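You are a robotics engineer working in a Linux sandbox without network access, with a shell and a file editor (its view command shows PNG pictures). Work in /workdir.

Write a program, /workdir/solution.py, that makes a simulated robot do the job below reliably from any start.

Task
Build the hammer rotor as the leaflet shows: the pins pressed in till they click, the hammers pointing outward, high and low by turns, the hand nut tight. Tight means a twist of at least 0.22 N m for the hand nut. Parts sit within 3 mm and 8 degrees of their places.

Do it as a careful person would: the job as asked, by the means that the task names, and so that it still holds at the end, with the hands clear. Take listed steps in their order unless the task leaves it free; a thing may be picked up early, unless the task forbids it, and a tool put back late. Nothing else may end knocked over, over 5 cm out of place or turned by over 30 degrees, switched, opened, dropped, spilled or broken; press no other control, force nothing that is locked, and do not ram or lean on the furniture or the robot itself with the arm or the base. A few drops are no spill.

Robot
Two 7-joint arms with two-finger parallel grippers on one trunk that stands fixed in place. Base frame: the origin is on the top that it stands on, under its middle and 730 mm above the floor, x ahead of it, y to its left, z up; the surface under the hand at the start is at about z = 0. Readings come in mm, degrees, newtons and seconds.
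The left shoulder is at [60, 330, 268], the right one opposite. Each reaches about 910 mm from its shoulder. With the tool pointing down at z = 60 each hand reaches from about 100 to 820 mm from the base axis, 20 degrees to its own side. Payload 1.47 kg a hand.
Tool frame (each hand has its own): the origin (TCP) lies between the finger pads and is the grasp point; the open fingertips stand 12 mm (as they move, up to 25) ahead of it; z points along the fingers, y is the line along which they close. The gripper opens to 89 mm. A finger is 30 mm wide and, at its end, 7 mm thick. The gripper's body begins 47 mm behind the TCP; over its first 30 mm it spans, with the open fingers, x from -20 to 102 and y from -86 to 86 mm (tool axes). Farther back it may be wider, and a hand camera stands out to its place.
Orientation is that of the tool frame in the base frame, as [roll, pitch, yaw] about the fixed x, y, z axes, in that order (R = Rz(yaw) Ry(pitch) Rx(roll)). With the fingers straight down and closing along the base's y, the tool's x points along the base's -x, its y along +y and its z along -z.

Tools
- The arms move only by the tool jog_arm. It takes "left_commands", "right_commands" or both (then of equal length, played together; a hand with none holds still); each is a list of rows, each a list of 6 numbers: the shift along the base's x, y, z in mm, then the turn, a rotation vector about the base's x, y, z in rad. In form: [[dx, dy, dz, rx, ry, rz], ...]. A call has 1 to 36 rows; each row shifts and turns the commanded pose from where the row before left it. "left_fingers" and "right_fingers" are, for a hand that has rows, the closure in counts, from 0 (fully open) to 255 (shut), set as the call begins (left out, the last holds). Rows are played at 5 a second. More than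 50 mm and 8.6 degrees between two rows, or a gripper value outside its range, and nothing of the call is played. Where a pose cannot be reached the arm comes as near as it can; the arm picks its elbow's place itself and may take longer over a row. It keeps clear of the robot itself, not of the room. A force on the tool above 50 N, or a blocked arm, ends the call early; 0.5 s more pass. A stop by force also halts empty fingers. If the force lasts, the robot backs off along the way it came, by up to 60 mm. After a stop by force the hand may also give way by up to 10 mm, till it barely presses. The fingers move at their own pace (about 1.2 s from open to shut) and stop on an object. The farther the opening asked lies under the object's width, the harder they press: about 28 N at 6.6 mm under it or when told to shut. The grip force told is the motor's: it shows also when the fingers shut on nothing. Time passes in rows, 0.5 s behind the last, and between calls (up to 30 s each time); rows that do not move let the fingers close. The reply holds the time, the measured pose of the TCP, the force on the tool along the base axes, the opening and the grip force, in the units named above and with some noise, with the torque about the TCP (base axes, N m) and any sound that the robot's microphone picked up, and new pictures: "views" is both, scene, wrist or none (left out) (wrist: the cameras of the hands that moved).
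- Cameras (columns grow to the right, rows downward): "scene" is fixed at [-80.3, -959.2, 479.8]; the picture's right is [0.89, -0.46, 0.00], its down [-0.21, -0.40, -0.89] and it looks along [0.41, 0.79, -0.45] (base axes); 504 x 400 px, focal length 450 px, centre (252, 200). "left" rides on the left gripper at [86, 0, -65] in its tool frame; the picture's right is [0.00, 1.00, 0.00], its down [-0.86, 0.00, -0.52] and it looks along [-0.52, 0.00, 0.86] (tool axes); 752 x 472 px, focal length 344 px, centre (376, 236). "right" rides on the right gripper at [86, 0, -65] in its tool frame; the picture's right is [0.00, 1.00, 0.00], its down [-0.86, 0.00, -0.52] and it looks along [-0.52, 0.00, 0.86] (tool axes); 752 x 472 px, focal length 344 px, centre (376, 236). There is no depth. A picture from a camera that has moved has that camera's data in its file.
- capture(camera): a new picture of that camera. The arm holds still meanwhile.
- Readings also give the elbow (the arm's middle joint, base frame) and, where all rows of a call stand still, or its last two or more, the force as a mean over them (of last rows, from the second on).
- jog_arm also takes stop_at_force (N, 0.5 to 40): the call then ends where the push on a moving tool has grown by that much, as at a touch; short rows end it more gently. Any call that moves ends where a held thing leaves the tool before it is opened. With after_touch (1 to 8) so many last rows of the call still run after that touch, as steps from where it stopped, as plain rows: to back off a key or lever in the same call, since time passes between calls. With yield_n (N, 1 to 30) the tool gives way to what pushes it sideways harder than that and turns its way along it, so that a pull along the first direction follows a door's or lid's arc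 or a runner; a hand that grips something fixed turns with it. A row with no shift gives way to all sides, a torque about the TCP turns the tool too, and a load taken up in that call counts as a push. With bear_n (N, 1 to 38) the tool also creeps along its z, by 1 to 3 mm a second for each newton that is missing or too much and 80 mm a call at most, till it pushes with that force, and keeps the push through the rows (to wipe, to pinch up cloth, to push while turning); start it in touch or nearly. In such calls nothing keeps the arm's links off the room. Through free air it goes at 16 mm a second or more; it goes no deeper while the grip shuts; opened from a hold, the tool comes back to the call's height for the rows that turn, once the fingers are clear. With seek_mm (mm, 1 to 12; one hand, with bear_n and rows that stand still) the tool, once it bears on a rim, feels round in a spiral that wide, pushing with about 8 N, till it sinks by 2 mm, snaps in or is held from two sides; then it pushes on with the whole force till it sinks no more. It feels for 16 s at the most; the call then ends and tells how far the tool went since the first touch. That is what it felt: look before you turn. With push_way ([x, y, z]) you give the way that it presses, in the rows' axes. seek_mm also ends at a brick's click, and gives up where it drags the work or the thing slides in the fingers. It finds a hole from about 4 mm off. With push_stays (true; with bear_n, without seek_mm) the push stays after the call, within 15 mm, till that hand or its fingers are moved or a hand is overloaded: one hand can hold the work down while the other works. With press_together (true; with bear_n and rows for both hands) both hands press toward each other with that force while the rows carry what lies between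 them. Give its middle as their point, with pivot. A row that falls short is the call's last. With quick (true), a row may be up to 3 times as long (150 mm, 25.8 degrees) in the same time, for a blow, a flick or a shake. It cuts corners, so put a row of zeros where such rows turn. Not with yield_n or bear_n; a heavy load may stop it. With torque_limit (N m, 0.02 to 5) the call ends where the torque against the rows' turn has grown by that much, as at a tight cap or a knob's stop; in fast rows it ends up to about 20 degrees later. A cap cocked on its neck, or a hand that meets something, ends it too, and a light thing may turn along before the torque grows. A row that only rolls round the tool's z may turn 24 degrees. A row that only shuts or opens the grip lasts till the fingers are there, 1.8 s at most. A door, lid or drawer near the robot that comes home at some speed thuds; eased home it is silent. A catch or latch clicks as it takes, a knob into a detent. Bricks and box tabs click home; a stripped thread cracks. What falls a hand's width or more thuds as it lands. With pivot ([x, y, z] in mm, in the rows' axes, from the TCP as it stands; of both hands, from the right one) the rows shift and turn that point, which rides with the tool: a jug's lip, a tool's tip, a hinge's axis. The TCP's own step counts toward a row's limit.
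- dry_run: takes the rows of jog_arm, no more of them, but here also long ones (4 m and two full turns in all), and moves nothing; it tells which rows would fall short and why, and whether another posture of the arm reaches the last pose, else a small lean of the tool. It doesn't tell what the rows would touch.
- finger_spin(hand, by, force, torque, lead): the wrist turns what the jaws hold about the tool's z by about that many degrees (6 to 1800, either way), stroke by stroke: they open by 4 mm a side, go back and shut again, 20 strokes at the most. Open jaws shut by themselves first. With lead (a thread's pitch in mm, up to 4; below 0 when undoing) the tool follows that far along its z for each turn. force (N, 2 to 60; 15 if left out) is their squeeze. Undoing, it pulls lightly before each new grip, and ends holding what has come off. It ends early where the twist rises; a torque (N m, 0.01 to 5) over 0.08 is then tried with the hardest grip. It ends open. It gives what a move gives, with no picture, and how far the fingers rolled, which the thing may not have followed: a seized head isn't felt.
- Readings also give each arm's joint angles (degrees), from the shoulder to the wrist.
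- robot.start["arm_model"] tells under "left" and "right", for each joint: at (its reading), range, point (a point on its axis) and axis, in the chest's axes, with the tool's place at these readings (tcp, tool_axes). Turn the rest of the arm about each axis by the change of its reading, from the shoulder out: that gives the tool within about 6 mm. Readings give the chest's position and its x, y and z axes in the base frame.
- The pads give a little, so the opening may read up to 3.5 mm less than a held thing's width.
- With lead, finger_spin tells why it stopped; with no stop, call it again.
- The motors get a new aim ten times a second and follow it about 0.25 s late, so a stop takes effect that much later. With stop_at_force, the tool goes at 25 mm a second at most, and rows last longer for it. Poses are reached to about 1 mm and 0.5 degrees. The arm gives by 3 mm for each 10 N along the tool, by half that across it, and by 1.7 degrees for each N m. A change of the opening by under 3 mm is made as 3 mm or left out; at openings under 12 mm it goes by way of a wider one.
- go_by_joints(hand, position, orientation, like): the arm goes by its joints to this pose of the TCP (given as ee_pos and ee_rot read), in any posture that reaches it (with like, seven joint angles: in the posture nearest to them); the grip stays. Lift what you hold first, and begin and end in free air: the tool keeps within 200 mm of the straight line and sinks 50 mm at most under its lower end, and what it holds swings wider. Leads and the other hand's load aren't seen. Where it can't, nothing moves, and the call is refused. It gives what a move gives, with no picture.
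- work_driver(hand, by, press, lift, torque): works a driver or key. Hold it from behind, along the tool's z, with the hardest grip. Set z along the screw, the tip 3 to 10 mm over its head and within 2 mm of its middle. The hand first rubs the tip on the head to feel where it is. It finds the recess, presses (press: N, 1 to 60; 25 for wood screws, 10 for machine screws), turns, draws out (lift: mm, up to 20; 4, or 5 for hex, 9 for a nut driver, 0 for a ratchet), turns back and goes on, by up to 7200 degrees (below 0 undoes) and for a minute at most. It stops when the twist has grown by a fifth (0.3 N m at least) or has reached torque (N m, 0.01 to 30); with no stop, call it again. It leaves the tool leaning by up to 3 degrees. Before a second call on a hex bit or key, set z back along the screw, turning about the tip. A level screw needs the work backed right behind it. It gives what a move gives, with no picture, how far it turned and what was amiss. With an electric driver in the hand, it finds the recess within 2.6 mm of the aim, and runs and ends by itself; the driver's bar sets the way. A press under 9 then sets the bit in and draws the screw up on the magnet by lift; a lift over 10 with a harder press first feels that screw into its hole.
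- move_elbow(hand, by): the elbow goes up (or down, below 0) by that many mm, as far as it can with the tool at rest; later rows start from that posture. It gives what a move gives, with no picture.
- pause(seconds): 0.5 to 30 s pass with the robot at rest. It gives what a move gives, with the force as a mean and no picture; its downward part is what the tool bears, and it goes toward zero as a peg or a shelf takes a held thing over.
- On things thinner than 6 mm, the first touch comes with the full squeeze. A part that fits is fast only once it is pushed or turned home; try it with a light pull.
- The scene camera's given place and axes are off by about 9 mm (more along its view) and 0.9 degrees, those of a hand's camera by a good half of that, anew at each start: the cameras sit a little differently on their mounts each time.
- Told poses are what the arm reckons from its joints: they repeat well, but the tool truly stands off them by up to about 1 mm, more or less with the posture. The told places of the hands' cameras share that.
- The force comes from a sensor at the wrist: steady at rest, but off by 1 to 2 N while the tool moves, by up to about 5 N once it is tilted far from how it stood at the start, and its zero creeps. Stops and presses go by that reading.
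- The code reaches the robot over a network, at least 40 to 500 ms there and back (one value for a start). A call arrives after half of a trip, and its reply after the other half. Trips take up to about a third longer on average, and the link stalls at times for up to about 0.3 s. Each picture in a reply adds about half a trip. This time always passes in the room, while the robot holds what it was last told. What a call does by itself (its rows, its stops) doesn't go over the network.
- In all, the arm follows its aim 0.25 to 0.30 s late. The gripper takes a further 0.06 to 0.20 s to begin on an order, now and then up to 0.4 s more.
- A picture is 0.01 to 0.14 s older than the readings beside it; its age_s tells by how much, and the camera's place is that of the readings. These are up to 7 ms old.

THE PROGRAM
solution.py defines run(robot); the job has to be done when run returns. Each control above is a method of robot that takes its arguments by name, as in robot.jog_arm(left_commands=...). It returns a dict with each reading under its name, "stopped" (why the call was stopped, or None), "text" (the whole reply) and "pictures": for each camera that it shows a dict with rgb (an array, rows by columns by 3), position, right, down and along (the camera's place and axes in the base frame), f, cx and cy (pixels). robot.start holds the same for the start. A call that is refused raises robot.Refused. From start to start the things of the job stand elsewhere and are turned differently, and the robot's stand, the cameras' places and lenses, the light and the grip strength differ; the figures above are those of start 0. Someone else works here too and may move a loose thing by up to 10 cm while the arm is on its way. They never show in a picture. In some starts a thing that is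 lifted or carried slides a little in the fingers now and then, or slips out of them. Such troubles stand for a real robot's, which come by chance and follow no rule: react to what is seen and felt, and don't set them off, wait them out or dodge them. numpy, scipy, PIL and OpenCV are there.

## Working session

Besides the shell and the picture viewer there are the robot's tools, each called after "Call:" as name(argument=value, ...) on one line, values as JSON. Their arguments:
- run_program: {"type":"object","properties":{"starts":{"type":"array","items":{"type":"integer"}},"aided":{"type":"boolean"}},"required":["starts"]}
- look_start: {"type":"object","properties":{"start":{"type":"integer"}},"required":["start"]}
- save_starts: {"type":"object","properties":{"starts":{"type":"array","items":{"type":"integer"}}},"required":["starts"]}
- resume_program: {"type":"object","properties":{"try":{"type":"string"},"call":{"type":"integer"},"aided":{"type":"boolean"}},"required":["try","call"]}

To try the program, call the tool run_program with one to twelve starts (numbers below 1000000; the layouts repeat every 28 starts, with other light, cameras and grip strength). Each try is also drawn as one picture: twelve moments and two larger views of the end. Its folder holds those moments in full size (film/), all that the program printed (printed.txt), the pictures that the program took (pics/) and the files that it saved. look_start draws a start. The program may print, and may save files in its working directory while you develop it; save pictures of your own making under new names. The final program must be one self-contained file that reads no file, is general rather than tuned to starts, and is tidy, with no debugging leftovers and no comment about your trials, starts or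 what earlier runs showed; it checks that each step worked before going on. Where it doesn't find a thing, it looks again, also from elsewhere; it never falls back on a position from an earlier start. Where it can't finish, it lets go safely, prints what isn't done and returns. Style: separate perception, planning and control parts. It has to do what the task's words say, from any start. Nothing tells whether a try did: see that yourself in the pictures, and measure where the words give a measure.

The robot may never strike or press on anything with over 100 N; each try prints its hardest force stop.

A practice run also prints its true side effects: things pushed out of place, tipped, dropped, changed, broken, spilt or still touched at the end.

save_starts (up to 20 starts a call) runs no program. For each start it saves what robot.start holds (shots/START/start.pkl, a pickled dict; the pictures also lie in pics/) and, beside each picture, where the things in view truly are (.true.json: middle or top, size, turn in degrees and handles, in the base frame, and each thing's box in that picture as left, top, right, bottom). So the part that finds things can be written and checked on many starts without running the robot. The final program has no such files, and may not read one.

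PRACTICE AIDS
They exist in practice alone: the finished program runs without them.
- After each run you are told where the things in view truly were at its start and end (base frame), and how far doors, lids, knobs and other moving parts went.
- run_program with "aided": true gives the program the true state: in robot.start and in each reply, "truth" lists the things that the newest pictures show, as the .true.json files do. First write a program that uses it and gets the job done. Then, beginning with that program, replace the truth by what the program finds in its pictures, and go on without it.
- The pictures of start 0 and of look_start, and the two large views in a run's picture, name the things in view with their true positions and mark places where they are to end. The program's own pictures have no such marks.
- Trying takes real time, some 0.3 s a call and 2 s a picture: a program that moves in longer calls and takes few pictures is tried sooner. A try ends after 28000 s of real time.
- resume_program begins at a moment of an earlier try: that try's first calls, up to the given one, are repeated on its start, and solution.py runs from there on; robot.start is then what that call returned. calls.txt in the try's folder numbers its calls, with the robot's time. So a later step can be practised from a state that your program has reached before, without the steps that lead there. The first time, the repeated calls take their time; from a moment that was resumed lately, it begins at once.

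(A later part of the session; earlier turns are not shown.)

View /workdir/v/a.png

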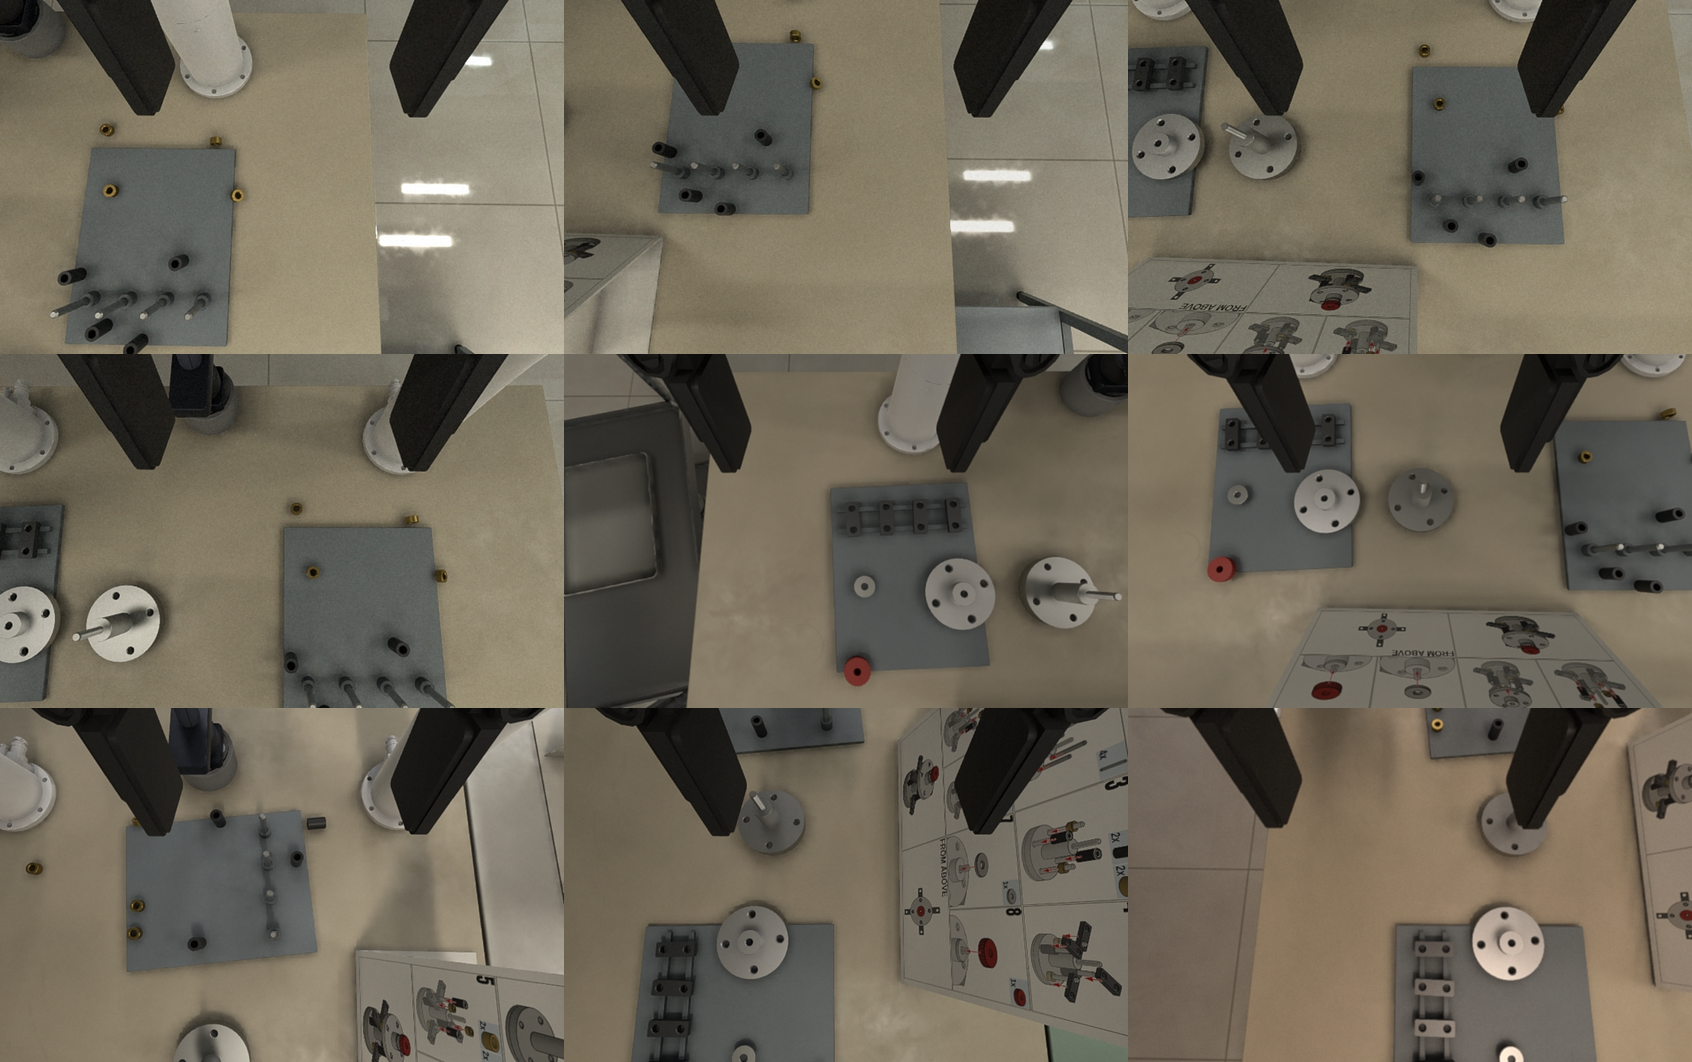

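Call:
run_program(starts=[30,31,33,34,36,41,44,46,47,50,51,52], aided=true)

```text
start 30: the program ran to its end; ended at 230 s after 84 calls; force stops 0; side effects: none; picture: runs/008_start30/film.png
truly, at the start (base frame, mm): rotor hub middle [406.0, -124.0, 53.0], turned 84.0 degrees; mill hammer middle [274.0, -333.0, 19.0], turned 4.0 degrees; long spacer middle [388.0, 284.0, 23.0], turned -176.0 degrees; long spacer middle [543.0, 289.0, 10.0], turned 90.0 degrees; mill hammer middle [278.0, -388.0, 19.0], turned 1.0 degrees; mill hammer middle [282.0, -444.0, 19.0], turned 2.0 degrees; long spacer middle [365.0, 338.0, 10.0], turned 12.0 degrees; long spacer middle [489.0, 218.0, 23.0], turned -27.0 degrees; mill hammer middle [286.0, -500.0, 19.0], turned 6.0 degrees; short spacer middle [296.0, 301.0, 13.0], turned -160.0 degrees; rotor disc middle [394.0, -293.0, 20.0], turned 135.0 degrees; rotor washer middle [394.0, -479.0, 17.0], turned -86.0 degrees; hammer pin middle [450.0, 284.0, 43.0], turned -90.0 degrees; hammer pin middle [450.0, 228.0, 43.0], turned -90.0 degrees; hammer pin middle [450.0, 172.0, 43.0], turned -90.0 degrees; hammer pin middle [450.0, 116.0, 43.0], turned -90.0 degrees
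truly, at the end (base frame, mm): rotor hub middle [406.0, -124.0, 53.0], turned 84.0 degrees; short spacer middle [82.0, 233.0, 5.0], turned -12.0 degrees; mill hammer middle [274.0, -333.0, 19.0], turned 4.0 degrees; long spacer middle [388.0, 284.0, 23.0], turned -176.0 degrees; long spacer middle [543.0, 289.0, 10.0], turned 90.0 degrees; mill hammer middle [278.0, -388.0, 19.0], turned 1.0 degrees; short spacer middle [237.0, 280.0, 13.0], turned -170.0 degrees; short spacer middle [217.0, 153.0, 13.0], turned -117.0 degrees; mill hammer middle [282.0, -444.0, 19.0], turned 2.0 degrees; long spacer middle [365.0, 338.0, 10.0], turned 12.0 degrees; long spacer middle [489.0, 218.0, 23.0], turned -27.0 degrees; mill hammer middle [286.0, -500.0, 19.0], turned 6.0 degrees; short spacer middle [296.0, 301.0, 13.0], turned -160.0 degrees; rotor disc middle [394.0, -293.0, 20.0], turned 135.0 degrees; rotor washer middle [394.0, -479.0, 17.0], turned -86.0 degrees; hammer pin middle [450.0, 284.0, 43.0], turned -90.0 degrees

start 31: the program ran to its end; ended at 201 s after 69 calls; force stops 0; side effects: none; picture: runs/008_start31/film.png
truly, at the start (base frame, mm): rotor hub middle [359.0, -87.0, 53.0], turned 43.0 degrees; short spacer middle [284.0, 201.0, 13.0], turned 23.0 degrees; mill hammer middle [223.0, -273.0, 19.0], turned 4.0 degrees; long spacer middle [531.0, 168.0, 10.0], turned -96.0 degrees; long spacer middle [416.0, 168.0, 23.0], turned -40.0 degrees; mill hammer middle [227.0, -329.0, 19.0], turned 2.0 degrees; short spacer middle [237.0, 194.0, 13.0], turned -171.0 degrees; short spacer middle [209.0, 324.0, 10.0], turned 59.0 degrees; mill hammer middle [231.0, -385.0, 19.0], turned 3.0 degrees; long spacer middle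 [514.0, 343.0, 23.0], turned -16.0 degrees; long spacer middle [533.0, 273.0, 10.0], turned -98.0 degrees; mill hammer middle [236.0, -440.0, 19.0], turned 6.0 degrees; short spacer middle [250.0, 136.0, 13.0], turned -122.0 degrees; rotor disc middle [345.0, -314.0, 20.0], turned -169.0 degrees; rotor washer middle [344.0, -418.0, 17.0], turned -86.0 degrees; hammer pin middle [450.0, 334.0, 43.0], turned -90.0 degrees
truly, at the end (base frame, mm): rotor hub middle [359.0, -87.0, 53.0], turned 43.0 degrees; short spacer middle [284.0, 201.0, 13.0], turned 23.0 degrees; mill hammer middle [223.0, -273.0, 19.0], turned 4.0 degrees; long spacer middle [531.0, 168.0, 10.0], turned -96.0 degrees; long spacer middle [416.0, 168.0, 23.0], turned -40.0 degrees; mill hammer middle [227.0, -329.0, 19.0], turned 2.0 degrees; short spacer middle [237.0, 194.0, 13.0], turned -171.0 degrees; short spacer middle [209.0, 324.0, 10.0], turned 59.0 degrees; mill hammer middle [231.0, -385.0, 19.0], turned 3.0 degrees; mill hammer middle [236.0, -440.0, 19.0], turned 6.0 degrees; short spacer middle [250.0, 136.0, 13.0], turned -122.0 degrees; rotor disc middle [345.0, -314.0, 20.0], turned -169.0 degrees; rotor washer middle [344.0, -418.0, 17.0], turned -86.0 degrees; hammer pin middle [450.0, 334.0, 43.0], turned -90.0 degrees; hammer pin middle [450.0, 278.0, 43.0], turned -90.0 degrees; hammer pin middle [450.0, 222.0, 43.0], turned -90.0 degrees

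start 33: the program ran to its end; ended at 210 s after 81 calls; force stops 0; side effects: none; picture: runs/008_start33/film.png
truly, at the start (base frame, mm): rotor hub middle [336.0, -295.0, 53.0], turned -178.0 degrees; short spacer middle [269.0, 179.0, 9.0], turned 23.0 degrees; mill hammer middle [225.0, -495.0, 19.0], turned 10.0 degrees; long spacer middle [504.0, -11.0, 23.0], turned -73.0 degrees; long spacer middle [416.0, 154.0, 23.0], turned -137.0 degrees; mill hammer middle [235.0, -550.0, 19.0], turned 7.0 degrees; short spacer middle [210.0, 87.0, 10.0], turned 113.0 degrees; short spacer middle [178.0, -64.0, 5.0], turned -57.0 degrees; mill hammer middle [244.0, -606.0, 19.0], turned 8.0 degrees; long spacer middle [504.0, 73.0, 23.0], turned -134.0 degrees; long spacer middle [339.0, -95.0, 10.0], turned -5.0 degrees; mill hammer middle [254.0, -661.0, 19.0], turned 12.0 degrees; short spacer middle [225.0, 154.0, 13.0], turned 64.0 degrees; rotor disc middle [344.0, -452.0, 20.0], turned -109.0 degrees; rotor washer middle [360.0, -628.0, 17.0], turned -80.0 degrees; hammer pin middle [450.0, 134.0, 43.0], turned -90.0 degrees
truly, at the end (base frame, mm): rotor hub middle [336.0, -295.0, 53.0], turned -178.0 degrees; short spacer middle [269.0, 179.0, 9.0], turned 23.0 degrees; mill hammer middle [225.0, -495.0, 19.0], turned 10.0 degrees; long spacer middle [504.0, -11.0, 23.0], turned -73.0 degrees; long spacer middle [416.0, 154.0, 23.0], turned -137.0 degrees; mill hammer middle [235.0, -550.0, 19.0], turned 7.0 degrees; short spacer middle [210.0, 87.0, 10.0], turned 113.0 degrees; short spacer middle [178.0, -64.0, 5.0], turned -57.0 degrees; mill hammer middle [244.0, -606.0, 19.0], turned 8.0 degrees; long spacer middle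 [504.0, 73.0, 23.0], turned -134.0 degrees; long spacer middle [339.0, -95.0, 10.0], turned -5.0 degrees; mill hammer middle [254.0, -661.0, 19.0], turned 12.0 degrees; short spacer middle [225.0, 154.0, 13.0], turned 64.0 degrees; rotor disc middle [344.0, -452.0, 20.0], turned -109.0 degrees; rotor washer middle [360.0, -628.0, 17.0], turned -80.0 degrees; hammer pin middle [450.0, 134.0, 43.0], turned -90.0 degrees
left None [ 336. -295.  330.] 41 [57.2, 52.0, 33.5, 24.6, -27.2, 106.8, 66.6] None
left calib [ 336. -295.  290.] 49 [58.6, 54.0, 32.8, 21.9, -27.4, 107.1, 66.3] None
left calib [ 336. -295.  290.] 40 [61.2, 53.8, 19.9, 22.2, -16.5, 105.0, 28.3] None

start 34: the program ran to its end; ended at 206 s after 87 calls; force stops 0; side effects: none; picture: runs/008_start34/film.png
truly, at the start (base frame, mm): rotor hub middle [396.0, 207.0, 53.0], turned -27.0 degrees; short spacer middle [258.0, 496.0, 13.0], turned 31.0 degrees; mill hammer middle [268.0, -63.0, 19.0], turned -8.0 degrees; long spacer middle [351.0, 383.0, 23.0], turned -31.0 degrees; long spacer middle [367.0, 539.0, 23.0], turned 76.0 degrees; mill hammer middle [260.0, -118.0, 19.0], turned -10.0 degrees; short spacer middle [248.0, 542.0, 13.0], turned -32.0 degrees; mill hammer middle [253.0, -174.0, 19.0], turned -9.0 degrees; long spacer middle [517.0, 580.0, 15.0], turned 88.0 degrees; long spacer middle [537.0, 384.0, 10.0], turned -94.0 degrees; mill hammer middle [245.0, -229.0, 19.0], turned -6.0 degrees; short spacer middle [300.0, 354.0, 13.0], turned 147.0 degrees; rotor disc middle [423.0, -44.0, 20.0], turned -58.0 degrees; rotor washer middle [356.0, -230.0, 17.0], turned -98.0 degrees; hammer pin middle [450.0, 534.0, 43.0], turned -90.0 degrees; hammer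 pin middle [450.0, 478.0, 43.0], turned -90.0 degrees
truly, at the end (base frame, mm): rotor hub middle [396.0, 207.0, 53.0], turned -27.0 degrees; short spacer middle [258.0, 496.0, 13.0], turned 31.0 degrees; mill hammer middle [268.0, -63.0, 19.0], turned -8.0 degrees; long spacer middle [351.0, 383.0, 23.0], turned -31.0 degrees; long spacer middle [367.0, 539.0, 23.0], turned 76.0 degrees; mill hammer middle [260.0, -118.0, 19.0], turned -10.0 degrees; short spacer middle [166.0, 388.0, 5.0], turned 101.0 degrees; short spacer middle [248.0, 542.0, 13.0], turned -32.0 degrees; mill hammer middle [253.0, -174.0, 19.0], turned -9.0 degrees; long spacer middle [517.0, 580.0, 15.0], turned 88.0 degrees; long spacer middle [537.0, 384.0, 10.0], turned -94.0 degrees; mill hammer middle [245.0, -229.0, 19.0], turned -6.0 degrees; short spacer middle [300.0, 354.0, 13.0], turned 147.0 degrees; rotor disc middle [423.0, -44.0, 20.0], turned -58.0 degrees; rotor washer middle [356.0, -230.0, 17.0], turned -98.0 degrees; hammer pin middle [450.0, 534.0, 43.0], turned -90.0 degrees

start 36: the program ran to its end; ended at 185 s after 78 calls; force stops 0; side effects: none; picture: runs/008_start36/film.png
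truly, at the start (base frame, mm): rotor hub middle [374.0, -124.0, 53.0], turned -58.0 degrees; short spacer middle [226.0, 125.0, 13.0], turned -92.0 degrees; mill hammer middle [280.0, -379.0, 19.0], turned 4.0 degrees; long spacer middle [500.0, 234.0, 23.0], turned 20.0 degrees; long spacer middle [517.0, 297.0, 10.0], turned -9.0 degrees; mill hammer middle [284.0, -434.0, 19.0], turned 2.0 degrees; short spacer middle [301.0, 266.0, 13.0], turned -143.0 degrees; short spacer middle [206.0, 85.0, 9.0], turned -80.0 degrees; mill hammer middle [288.0, -490.0, 19.0], turned 3.0 degrees; long spacer middle [400.0, 146.0, 23.0], turned 97.0 degrees; long spacer middle [513.0, 194.0, 23.0], turned -72.0 degrees; mill hammer middle [293.0, -546.0, 19.0], turned 6.0 degrees; short spacer middle [110.0, 20.0, 5.0], turned 132.0 degrees; rotor disc middle [390.0, -345.0, 20.0], turned -68.0 degrees; rotor washer middle [401.0, -524.0, 17.0], turned -86.0 degrees; hammer pin middle [450.0, 234.0, 43.0], turned -90.0 degrees
truly, at the end (base frame, mm): rotor hub middle [374.0, -124.0, 53.0], turned -58.0 degrees; short spacer middle [226.0, 125.0, 13.0], turned -92.0 degrees; mill hammer middle [280.0, -379.0, 19.0], turned 4.0 degrees; mill hammer middle [284.0, -434.0, 19.0], turned 2.0 degrees; short spacer middle [301.0, 266.0, 13.0], turned -143.0 degrees; short spacer middle [206.0, 85.0, 9.0], turned -80.0 degrees; mill hammer middle [288.0, -490.0, 19.0], turned 3.0 degrees; long spacer middle [400.0, 146.0, 23.0], turned 97.0 degrees; mill hammer middle [293.0, -546.0, 19.0], turned 6.0 degrees; short spacer middle [110.0, 20.0, 5.0], turned 132.0 degrees; rotor disc middle [390.0, -345.0, 20.0], turned -68.0 degrees; rotor washer middle [401.0, -524.0, 17.0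], turned -86.0 degrees; hand nut middle [482.0, -497.0, 16.0], turned 82.0 degrees; hammer board middle [376.0, -455.0, 8.0], turned -86.0 degrees

start 41: the program ran to its end; ended at 199 s after 72 calls; force stops 0; side effects: none; picture: runs/008_start41/film.png
truly, at the start (base frame, mm): rotor hub middle [444.0, -95.0, 53.0], turned 149.0 degrees; short spacer middle [195.0, 359.0, 5.0], turned -145.0 degrees; mill hammer middle [289.0, -267.0, 19.0], turned -13.0 degrees; long spacer middle [398.0, 331.0, 23.0], turned 99.0 degrees; long spacer middle [401.0, 154.0, 23.0], turned 112.0 degrees; mill hammer middle [276.0, -322.0, 19.0], turned -16.0 degrees; short spacer middle [298.0, 117.0, 10.0], turned -5.0 degrees; short spacer middle [118.0, 121.0, 5.0], turned 12.0 degrees; mill hammer middle [264.0, -377.0, 19.0], turned -14.0 degrees; long spacer middle [509.0, 258.0, 23.0], turned -170.0 degrees; long spacer middle [386.0, 264.0, 23.0], turned 42.0 degrees; mill hammer middle [252.0, -431.0, 19.0], turned -11.0 degrees; short spacer middle [91.0, 180.0, 5.0], turned 20.0 degrees; rotor disc middle [441.0, -322.0, 20.0], turned 4.0 degrees; rotor washer middle [362.0, -442.0, 17.0], turned -103.0 degrees; hammer pin middle [450.0, 334.0, 43.0], turned -90.0 degrees
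truly, at the end (base frame, mm): rotor hub middle [439.0, -43.0, 53.0], turned 148.0 degrees; short spacer middle [195.0, 359.0, 5.0], turned -145.0 degrees; mill hammer middle [289.0, -267.0, 19.0], turned -13.0 degrees; long spacer middle [398.0, 331.0, 23.0], turned 99.0 degrees; long spacer middle [401.0, 154.0, 23.0], turned 112.0 degrees; mill hammer middle [276.0, -322.0, 19.0], turned -16.0 degrees; short spacer middle [298.0, 117.0, 10.0], turned -5.0 degrees; short spacer middle [118.0, 121.0, 5.0], turned 12.0 degrees; mill hammer middle [264.0, -377.0, 19.0], turned -14.0 degrees; long spacer middle [509.0, 258.0, 23.0], turned -170.0 degrees; long spacer middle [386.0, 264.0, 23.0], turned 42.0 degrees; mill hammer middle [252.0, -431.0, 19.0], turned -11.0 degrees; short spacer middle [91.0, 180.0, 5.0], turned 20.0 degrees; rotor disc middle [441.0, -322.0, 20.0], turned 4.0 degrees; rotor washer middle [362.0, -442.0, 17.0], turned -103.0 degrees; hammer pin middle [450.0, 334.0, 43.0], turned -90.0 degrees

start 44: the program ran to its end; ended at 197 s after 78 calls; force stops 0; side effects: none; picture: runs/008_start44/film.png
truly, at the start (base frame, mm): rotor hub middle [350.0, -272.0, 53.0], turned -104.0 degrees; short spacer middle [141.0, -1.0, 5.0], turned -92.0 degrees; mill hammer middle [237.0, -489.0, 19.0], turned 0.0 degrees; long spacer middle [346.0, -67.0, 23.0], turned -84.0 degrees; long spacer middle [351.0, 168.0, 23.0], turned -66.0 degrees; mill hammer middle [237.0, -545.0, 19.0], turned -3.0 degrees; short spacer middle [188.0, 20.0, 5.0], turned -43.0 degrees; short spacer middle [299.0, 101.0, 13.0], turned -115.0 degrees; mill hammer middle [237.0, -601.0, 19.0], turned -2.0 degrees; long spacer middle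 [541.0, 152.0, 10.0], turned 87.0 degrees; long spacer middle [505.0, 24.0, 23.0], turned 48.0 degrees; mill hammer middle [237.0, -657.0, 19.0], turned 2.0 degrees; short spacer middle [265.0, -83.0, 10.0], turned -8.0 degrees; rotor disc middle [362.0, -534.0, 20.0], turned 58.0 degrees; rotor washer middle [347.0, -643.0, 17.0], turned -90.0 degrees; hammer pin middle [450.0, 134.0, 43.0], turned -90.0 degrees
truly, at the end (base frame, mm): rotor hub middle [350.0, -272.0, 53.0], turned -104.0 degrees; short spacer middle [141.0, -1.0, 5.0], turned -92.0 degrees; mill hammer middle [237.0, -489.0, 19.0], turned 0.0 degrees; long spacer middle [346.0, -67.0, 23.0], turned -84.0 degrees; long spacer middle [351.0, 168.0, 23.0], turned -66.0 degrees; mill hammer middle [237.0, -545.0, 19.0], turned -3.0 degrees; short spacer middle [188.0, 20.0, 5.0], turned -43.0 degrees; short spacer middle [299.0, 101.0, 13.0], turned -115.0 degrees; mill hammer middle [237.0, -601.0, 19.0], turned -2.0 degrees; long spacer middle [541.0, 152.0, 10.0], turned 87.0 degrees; long spacer middle [505.0, 24.0, 23.0], turned 48.0 degrees; mill hammer middle [237.0, -657.0, 19.0], turned 2.0 degrees; short spacer middle [265.0, -83.0, 10.0], turned -8.0 degrees; rotor disc middle [362.0, -534.0, 20.0], turned 58.0 degrees; rotor washer middle [347.0, -643.0, 17.0], turned -90.0 degrees; hammer pin middle [450.0, 134.0, 43.0], turned -90.0 degrees
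left None [ 350. -272.  330.] 24 [56.1, 51.3, 30.6, 25.7, -24.4, 105.8, 66.4] None

start 46: the program ran to its end; ended at 186 s after 81 calls; force stops 0; side effects: none; picture: runs/008_start46/film.png
truly, at the start (base frame, mm): rotor hub middle [448.0, -25.0, 53.0], turned 123.0 degrees; short spacer middle [307.0, 125.0, 10.0], turned -178.0 degrees; mill hammer middle [252.0, -270.0, 19.0], turned 1.0 degrees; long spacer middle [494.0, 105.0, 10.0], turned -180.0 degrees; long spacer middle [345.0, 205.0, 23.0], turned -24.0 degrees; mill hammer middle [254.0, -326.0, 19.0], turned -1.0 degrees; short spacer middle [287.0, 434.0, 5.0], turned 95.0 degrees; short spacer middle [209.0, 319.0, 10.0], turned 23.0 degrees; mill hammer middle [255.0, -381.0, 19.0], turned 0.0 degrees; long spacer middle [426.0, 111.0, 10.0], turned 2.0 degrees; long spacer middle [494.0, 320.0, 23.0], turned -61.0 degrees; mill hammer middle [257.0, -437.0, 19.0], turned 3.0 degrees; short spacer middle [225.0, 161.0, 13.0], turned -54.0 degrees; rotor disc middle [440.0, -250.0, 20.0], turned -108.0 degrees; rotor washer middle [366.0, -421.0, 17.0], turned -89.0 degrees; hammer pin middle [450.0, 334.0, 43.0], turned -90.0 degrees
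truly, at the end (base frame, mm): rotor hub middle [448.0, -25.0, 53.0], turned 123.0 degrees; short spacer middle [307.0, 125.0, 10.0], turned -178.0 degrees; mill hammer middle [252.0, -270.0, 19.0], turned 1.0 degrees; long spacer middle [494.0, 105.0, 10.0], turned -180.0 degrees; long spacer middle [345.0, 205.0, 23.0], turned -24.0 degrees; mill hammer middle [254.0, -326.0, 19.0], turned -1.0 degrees; short spacer middle [287.0, 434.0, 5.0], turned 95.0 degrees; short spacer middle [209.0, 319.0, 10.0], turned 23.0 degrees; mill hammer middle [255.0, -381.0, 19.0], turned 0.0 degrees; long spacer middle [426.0, 111.0, 10.0], turned 2.0 degrees; long spacer middle [494.0, 320.0, 23.0], turned -61.0 degrees; mill hammer middle [257.0, -437.0, 19.0], turned 3.0 degrees; short spacer middle [225.0, 161.0, 13.0], turned -54.0 degrees; rotor disc middle [440.0, -250.0, 20.0], turned -108.0 degrees; rotor washer middle [366.0, -421.0, 17.0], turned -89.0 degrees; hammer pin middle [450.0, 334.0, 43.0], turned -90.0 degrees

start 47: the program ran to its end; ended at 195 s after 63 calls; force stops 0; side effects: none; picture: runs/008_start47/film.png
truly, at the start (base frame, mm): rotor hub middle [410.0, -100.0, 53.0], turned -107.0 degrees; short spacer middle [253.0, 327.0, 13.0], turned -86.0 degrees; mill hammer middle [230.0, -272.0, 19.0], turned 1.0 degrees; long spacer middle [460.0, 104.0, 10.0], turned 2.0 degrees; long spacer middle [489.0, 216.0, 10.0], turned -85.0 degrees; mill hammer middle [232.0, -328.0, 19.0], turned -2.0 degrees; short spacer middle [172.0, 284.0, 13.0], turned 62.0 degrees; short spacer middle [55.0, 170.0, 5.0], turned -67.0 degrees; mill hammer middle [233.0, -384.0, 19.0], turned 0.0 degrees; long spacer middle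 [451.0, 397.0, 10.0], turned 2.0 degrees; long spacer middle [438.0, 288.0, 23.0], turned 168.0 degrees; mill hammer middle [234.0, -440.0, 19.0], turned 3.0 degrees; short spacer middle [113.0, 205.0, 5.0], turned 126.0 degrees; rotor disc middle [407.0, -265.0, 20.0], turned 35.0 degrees; rotor washer middle [344.0, -423.0, 17.0], turned -89.0 degrees; hammer pin middle [400.0, 334.0, 43.0], turned -90.0 degrees
truly, at the end (base frame, mm): rotor hub middle [410.0, -100.0, 53.0], turned -107.0 degrees; short spacer middle [253.0, 327.0, 13.0], turned -86.0 degrees; mill hammer middle [230.0, -272.0, 19.0], turned 1.0 degrees; long spacer middle [460.0, 104.0, 10.0], turned 2.0 degrees; long spacer middle [489.0, 216.0, 10.0], turned -85.0 degrees; mill hammer middle [232.0, -328.0, 19.0], turned -2.0 degrees; short spacer middle [172.0, 284.0, 13.0], turned 62.0 degrees; short spacer middle [55.0, 170.0, 5.0], turned -67.0 degrees; mill hammer middle [233.0, -384.0, 19.0], turned 0.0 degrees; long spacer middle [451.0, 397.0, 10.0], turned 2.0 degrees; long spacer middle [438.0, 288.0, 23.0], turned 168.0 degrees; mill hammer middle [234.0, -440.0, 19.0], turned 3.0 degrees; short spacer middle [113.0, 205.0, 5.0], turned 126.0 degrees; rotor disc middle [407.0, -265.0, 20.0], turned 35.0 degrees; rotor washer middle [344.0, -423.0, 17.0], turned -89.0 degrees; hammer pin middle [400.0, 334.0, 43.0], turned -90.0 degrees

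start 50: the program ran to its end; ended at 194 s after 78 calls; force stops 0; side effects: none; picture: runs/008_start50/film.png
truly, at the start (base frame, mm): rotor hub middle [452.0, -28.0, 53.0], turned -120.0 degrees; mill hammer middle [232.0, -293.0, 19.0], turned 3.0 degrees; long spacer middle [309.0, 398.0, 10.0], turned 6.0 degrees; long spacer middle [414.0, 152.0, 23.0], turned -72.0 degrees; mill hammer middle [235.0, -349.0, 19.0], turned 0.0 degrees; short spacer middle [277.0, 284.0, 13.0], turned -130.0 degrees; mill hammer middle [237.0, -405.0, 19.0], turned 1.0 degrees; long spacer middle [408.0, 346.0, 23.0], turned -145.0 degrees; long spacer middle [365.0, 265.0, 23.0], turned 131.0 degrees; mill hammer middle [240.0, -461.0, 19.0], turned 5.0 degrees; rotor disc middle [381.0, -238.0, 19.0], turned 58.0 degrees; rotor washer middle [349.0, -441.0, 17.0], turned -87.0 degrees; hammer pin middle [450.0, 334.0, 43.0], turned -90.0 degrees; hammer pin middle [450.0, 278.0, 43.0], turned -90.0 degrees; hammer pin middle [450.0, 222.0, 43.0], turned -90.0 degrees; hammer pin middle [450.0, 166.0, 43.0], turned -90.0 degrees
truly, at the end (base frame, mm): rotor hub middle [452.0, -28.0, 53.0], turned -120.0 degrees; short spacer middle [245.0, 343.0, 13.0], turned 117.0 degrees; mill hammer middle [232.0, -293.0, 19.0], turned 3.0 degrees; long spacer middle [309.0, 398.0, 10.0], turned 6.0 degrees; long spacer middle [414.0, 152.0, 23.0], turned -72.0 degrees; mill hammer middle [235.0, -349.0, 19.0], turned 0.0 degrees; short spacer middle [203.0, 153.0, 10.0], turned 81.0 degrees; short spacer middle [277.0, 284.0, 13.0], turned -130.0 degrees; mill hammer middle [237.0, -405.0, 19.0], turned 1.0 degrees; long spacer middle [408.0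, 346.0, 23.0], turned -145.0 degrees; long spacer middle [365.0, 265.0, 23.0], turned 131.0 degrees; mill hammer middle [240.0, -461.0, 19.0], turned 5.0 degrees; short spacer middle [190.0, 219.0, 5.0], turned 25.0 degrees; rotor disc middle [381.0, -238.0, 19.0], turned 58.0 degrees; rotor washer middle [349.0, -441.0, 17.0], turned -87.0 degrees; hammer pin middle [450.0, 334.0, 43.0], turned -90.0 degrees

start 51: the program ran to its end; ended at 187 s after 78 calls; force stops 0; side effects: none; picture: runs/008_start51/film.png
truly, at the start (base frame, mm): rotor hub middle [392.0, -87.0, 53.0], turned -131.0 degrees; short spacer middle [236.0, 273.0, 13.0], turned 95.0 degrees; mill hammer middle [233.0, -418.0, 19.0], turned 16.0 degrees; long spacer middle [316.0, 222.0, 23.0], turned 135.0 degrees; long spacer middle [320.0, 178.0, 23.0], turned -175.0 degrees; mill hammer middle [248.0, -471.0, 19.0], turned 13.0 degrees; short spacer middle [267.0, 34.0, 10.0], turned -10.0 degrees; short spacer middle [253.0, 208.0, 13.0], turned -7.0 degrees; mill hammer middle [264.0, -525.0, 19.0], turned 15.0 degrees; long spacer middle [395.0, 224.0, 23.0], turned 78.0 degrees; long spacer middle [468.0, 108.0, 23.0], turned -14.0 degrees; mill hammer middle [280.0, -579.0, 19.0], turned 18.0 degrees; short spacer middle [219.0, 110.0, 13.0], turned -121.0 degrees; rotor disc middle [397.0, -324.0, 19.0], turned -47.0 degrees; rotor washer middle [382.0, -534.0, 17.0], turned -74.0 degrees; hammer pin middle [454.0, 227.0, 43.0], turned -98.0 degrees
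truly, at the end (base frame, mm): rotor hub middle [392.0, -87.0, 53.0], turned -131.0 degrees; short spacer middle [236.0, 273.0, 13.0], turned 95.0 degrees; mill hammer middle [233.0, -418.0, 19.0], turned 16.0 degrees; long spacer middle [316.0, 222.0, 23.0], turned 135.0 degrees; long spacer middle [320.0, 178.0, 23.0], turned -175.0 degrees; mill hammer middle [248.0, -471.0, 19.0], turned 13.0 degrees; short spacer middle [267.0, 34.0, 10.0], turned -10.0 degrees; short spacer middle [253.0, 208.0, 13.0], turned -7.0 degrees; mill hammer middle [264.0, -525.0, 19.0], turned 15.0 degrees; long spacer middle [395.0, 224.0, 23.0], turned 78.0 degrees; long spacer middle [468.0, 108.0, 23.0], turned -14.0 degrees; mill hammer middle [280.0, -579.0, 19.0], turned 18.0 degrees; short spacer middle [219.0, 110.0, 13.0], turned -121.0 degrees; rotor disc middle [397.0, -324.0, 19.0], turned -47.0 degrees; rotor washer middle [382.0, -534.0, 17.0], turned -74.0 degrees; hammer pin middle [454.0, 227.0, 43.0], turned -98.0 degrees

start 52: the program ran to its end; ended at 199 s after 81 calls; force stops 0; side effects: none; picture: runs/008_start52/film.png
truly, at the start (base frame, mm): rotor hub middle [355.0, -109.0, 53.0], turned -63.0 degrees; short spacer middle [163.0, 237.0, 5.0], turned 46.0 degrees; mill hammer middle [255.0, -376.0, 19.0], turned 0.0 degrees; long spacer middle [434.0, -1.0, 10.0], turned -177.0 degrees; long spacer middle [542.0, 264.0, 10.0], turned -82.0 degrees; mill hammer middle [256.0, -432.0, 19.0], turned -3.0 degrees; short spacer middle [174.0, 28.0, 5.0], turned -123.0 degrees; short spacer middle [284.0, 172.0, 13.0], turned -7.0 degrees; mill hammer middle [256.0, -488.0, 19.0], turned -1.0 degrees; long spacer middle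 [322.0, 192.0, 23.0], turned 80.0 degrees; long spacer middle [532.0, 43.0, 10.0], turned 84.0 degrees; mill hammer middle [256.0, -544.0, 19.0], turned 2.0 degrees; short spacer middle [278.0, 87.0, 13.0], turned -173.0 degrees; rotor disc middle [400.0, -414.0, 20.0], turned -90.0 degrees; rotor washer middle [366.0, -529.0, 17.0], turned -90.0 degrees; hammer pin middle [450.0, 234.0, 43.0], turned -90.0 degrees
truly, at the end (base frame, mm): rotor hub middle [355.0, -109.0, 53.0], turned -63.0 degrees; short spacer middle [163.0, 237.0, 5.0], turned 46.0 degrees; mill hammer middle [255.0, -376.0, 19.0], turned 0.0 degrees; long spacer middle [434.0, -1.0, 10.0], turned -177.0 degrees; long spacer middle [542.0, 264.0, 10.0], turned -82.0 degrees; mill hammer middle [256.0, -432.0, 19.0], turned -3.0 degrees; short spacer middle [174.0, 28.0, 5.0], turned -123.0 degrees; short spacer middle [284.0, 172.0, 13.0], turned -7.0 degrees; mill hammer middle [256.0, -488.0, 19.0], turned -1.0 degrees; long spacer middle [322.0, 192.0, 23.0], turned 80.0 degrees; long spacer middle [532.0, 43.0, 10.0], turned 84.0 degrees; mill hammer middle [256.0, -544.0, 19.0], turned 2.0 degrees; short spacer middle [278.0, 87.0, 13.0], turned -173.0 degrees; rotor disc middle [400.0, -414.0, 20.0], turned -90.0 degrees; rotor washer middle [366.0, -529.0, 17.0], turned -90.0 degrees; hammer pin middle [450.0, 234.0, 43.0], turned -90.0 degrees
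```

```bash
cd /workdir
cat > data.py <<'E'
import glob,pickle,numpy as np
from PIL import Image
STARTS=[29,30,31,33,34,36,41,44,46,47,50,51,52,53]
def load(s):
    D=glob.glob(f'/workdir/runs/00[78]_start{s}')[0]
    d=pickle.load(open(D+'/log.pkl','rb'))
    fs=[f for f in sorted(glob.glob(D+'/pics/*.png')) if '/000_' not in f]
    assert len(fs)==len(d['log'])
    for f,l in zip(fs,d['log']):
        l['pic']['rgb']=np.array(Image.open(f).convert('RGB')); l['file']=f
    return d['log'],d['T']
E
python3 - <<'E'
from data import *
import cv2
rows=[]
for s in STARTS:
    L,T=load(s)
    print(s,{l['h']:l['pic']['f'] for l in L},len(T),[(t['name'],t['centre'],t['size'],t['yaw']) for t in {t['name']:t for l in L for t in l['truth'] if t['name'] in('leaflet','spacer board','hammer board','hand nut')}.values()] if s in(29,36,53,47) else '')
for s in (30,34,50):
    L,T=load(s); row=[]
    for tag in ('calib','hammer pin','long spacer','short spacer','mill hammer','rotor disc'):
        ls=[l for l in L if l['tag']==tag]; l=ls[min(2,len(ls)-1)] if tag=='calib' else ls[0]
        p=l['pic']; X=np.array(l['read'][l['h']+'_ee_pos'])-[0,0,{'calib':110,'hammer pin':85}.get(tag,105)]
        d=X-p['position']; u=int(376+p['f']*(d@p['right'])/(d@p['along'])); v=int(236+p['f']*(d@p['down'])/(d@p['along']))
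        r={'calib':105,'rotor disc':110,'mill hammer':65,'hammer pin':65}.get(tag,40)
        row.append(cv2.resize(p['rgb'][v-r:v+r,u-r:u+r][::-1,::-1],(300,300),interpolation=cv2.INTER_CUBIC))
    rows.append(np.hstack(row))
Image.fromarray(np.clip(np.vstack(rows)*1.3,0,255).astype('uint8')).save('v/a.png')
E
```

```text
29 {'left': 343.7, 'right': 343.7} 17 []
30 {'left': 343.7, 'right': 343.7} 19 
31 {'left': 343.7, 'right': 343.7} 16 
33 {'left': 343.7, 'right': 343.7} 16 
34 {'left': 343.7, 'right': 343.7} 19 
36 {'left': 343.7, 'right': 343.7} 16 []
41 {'left': 343.7, 'right': 343.7} 16 
44 {'left': 343.7, 'right': 343.7} 16 
46 {'left': 343.7, 'right': 343.7} 17 
47 {'left': 343.7, 'right': 343.7} 16 []
50 {'left': 343.7, 'right': 343.7} 19 
51 {'left': 343.7, 'right': 343.7} 16 
52 {'left': 343.7, 'right': 343.7} 17 
53 {'left': 343.7, 'right': 343.7} 17 []
```

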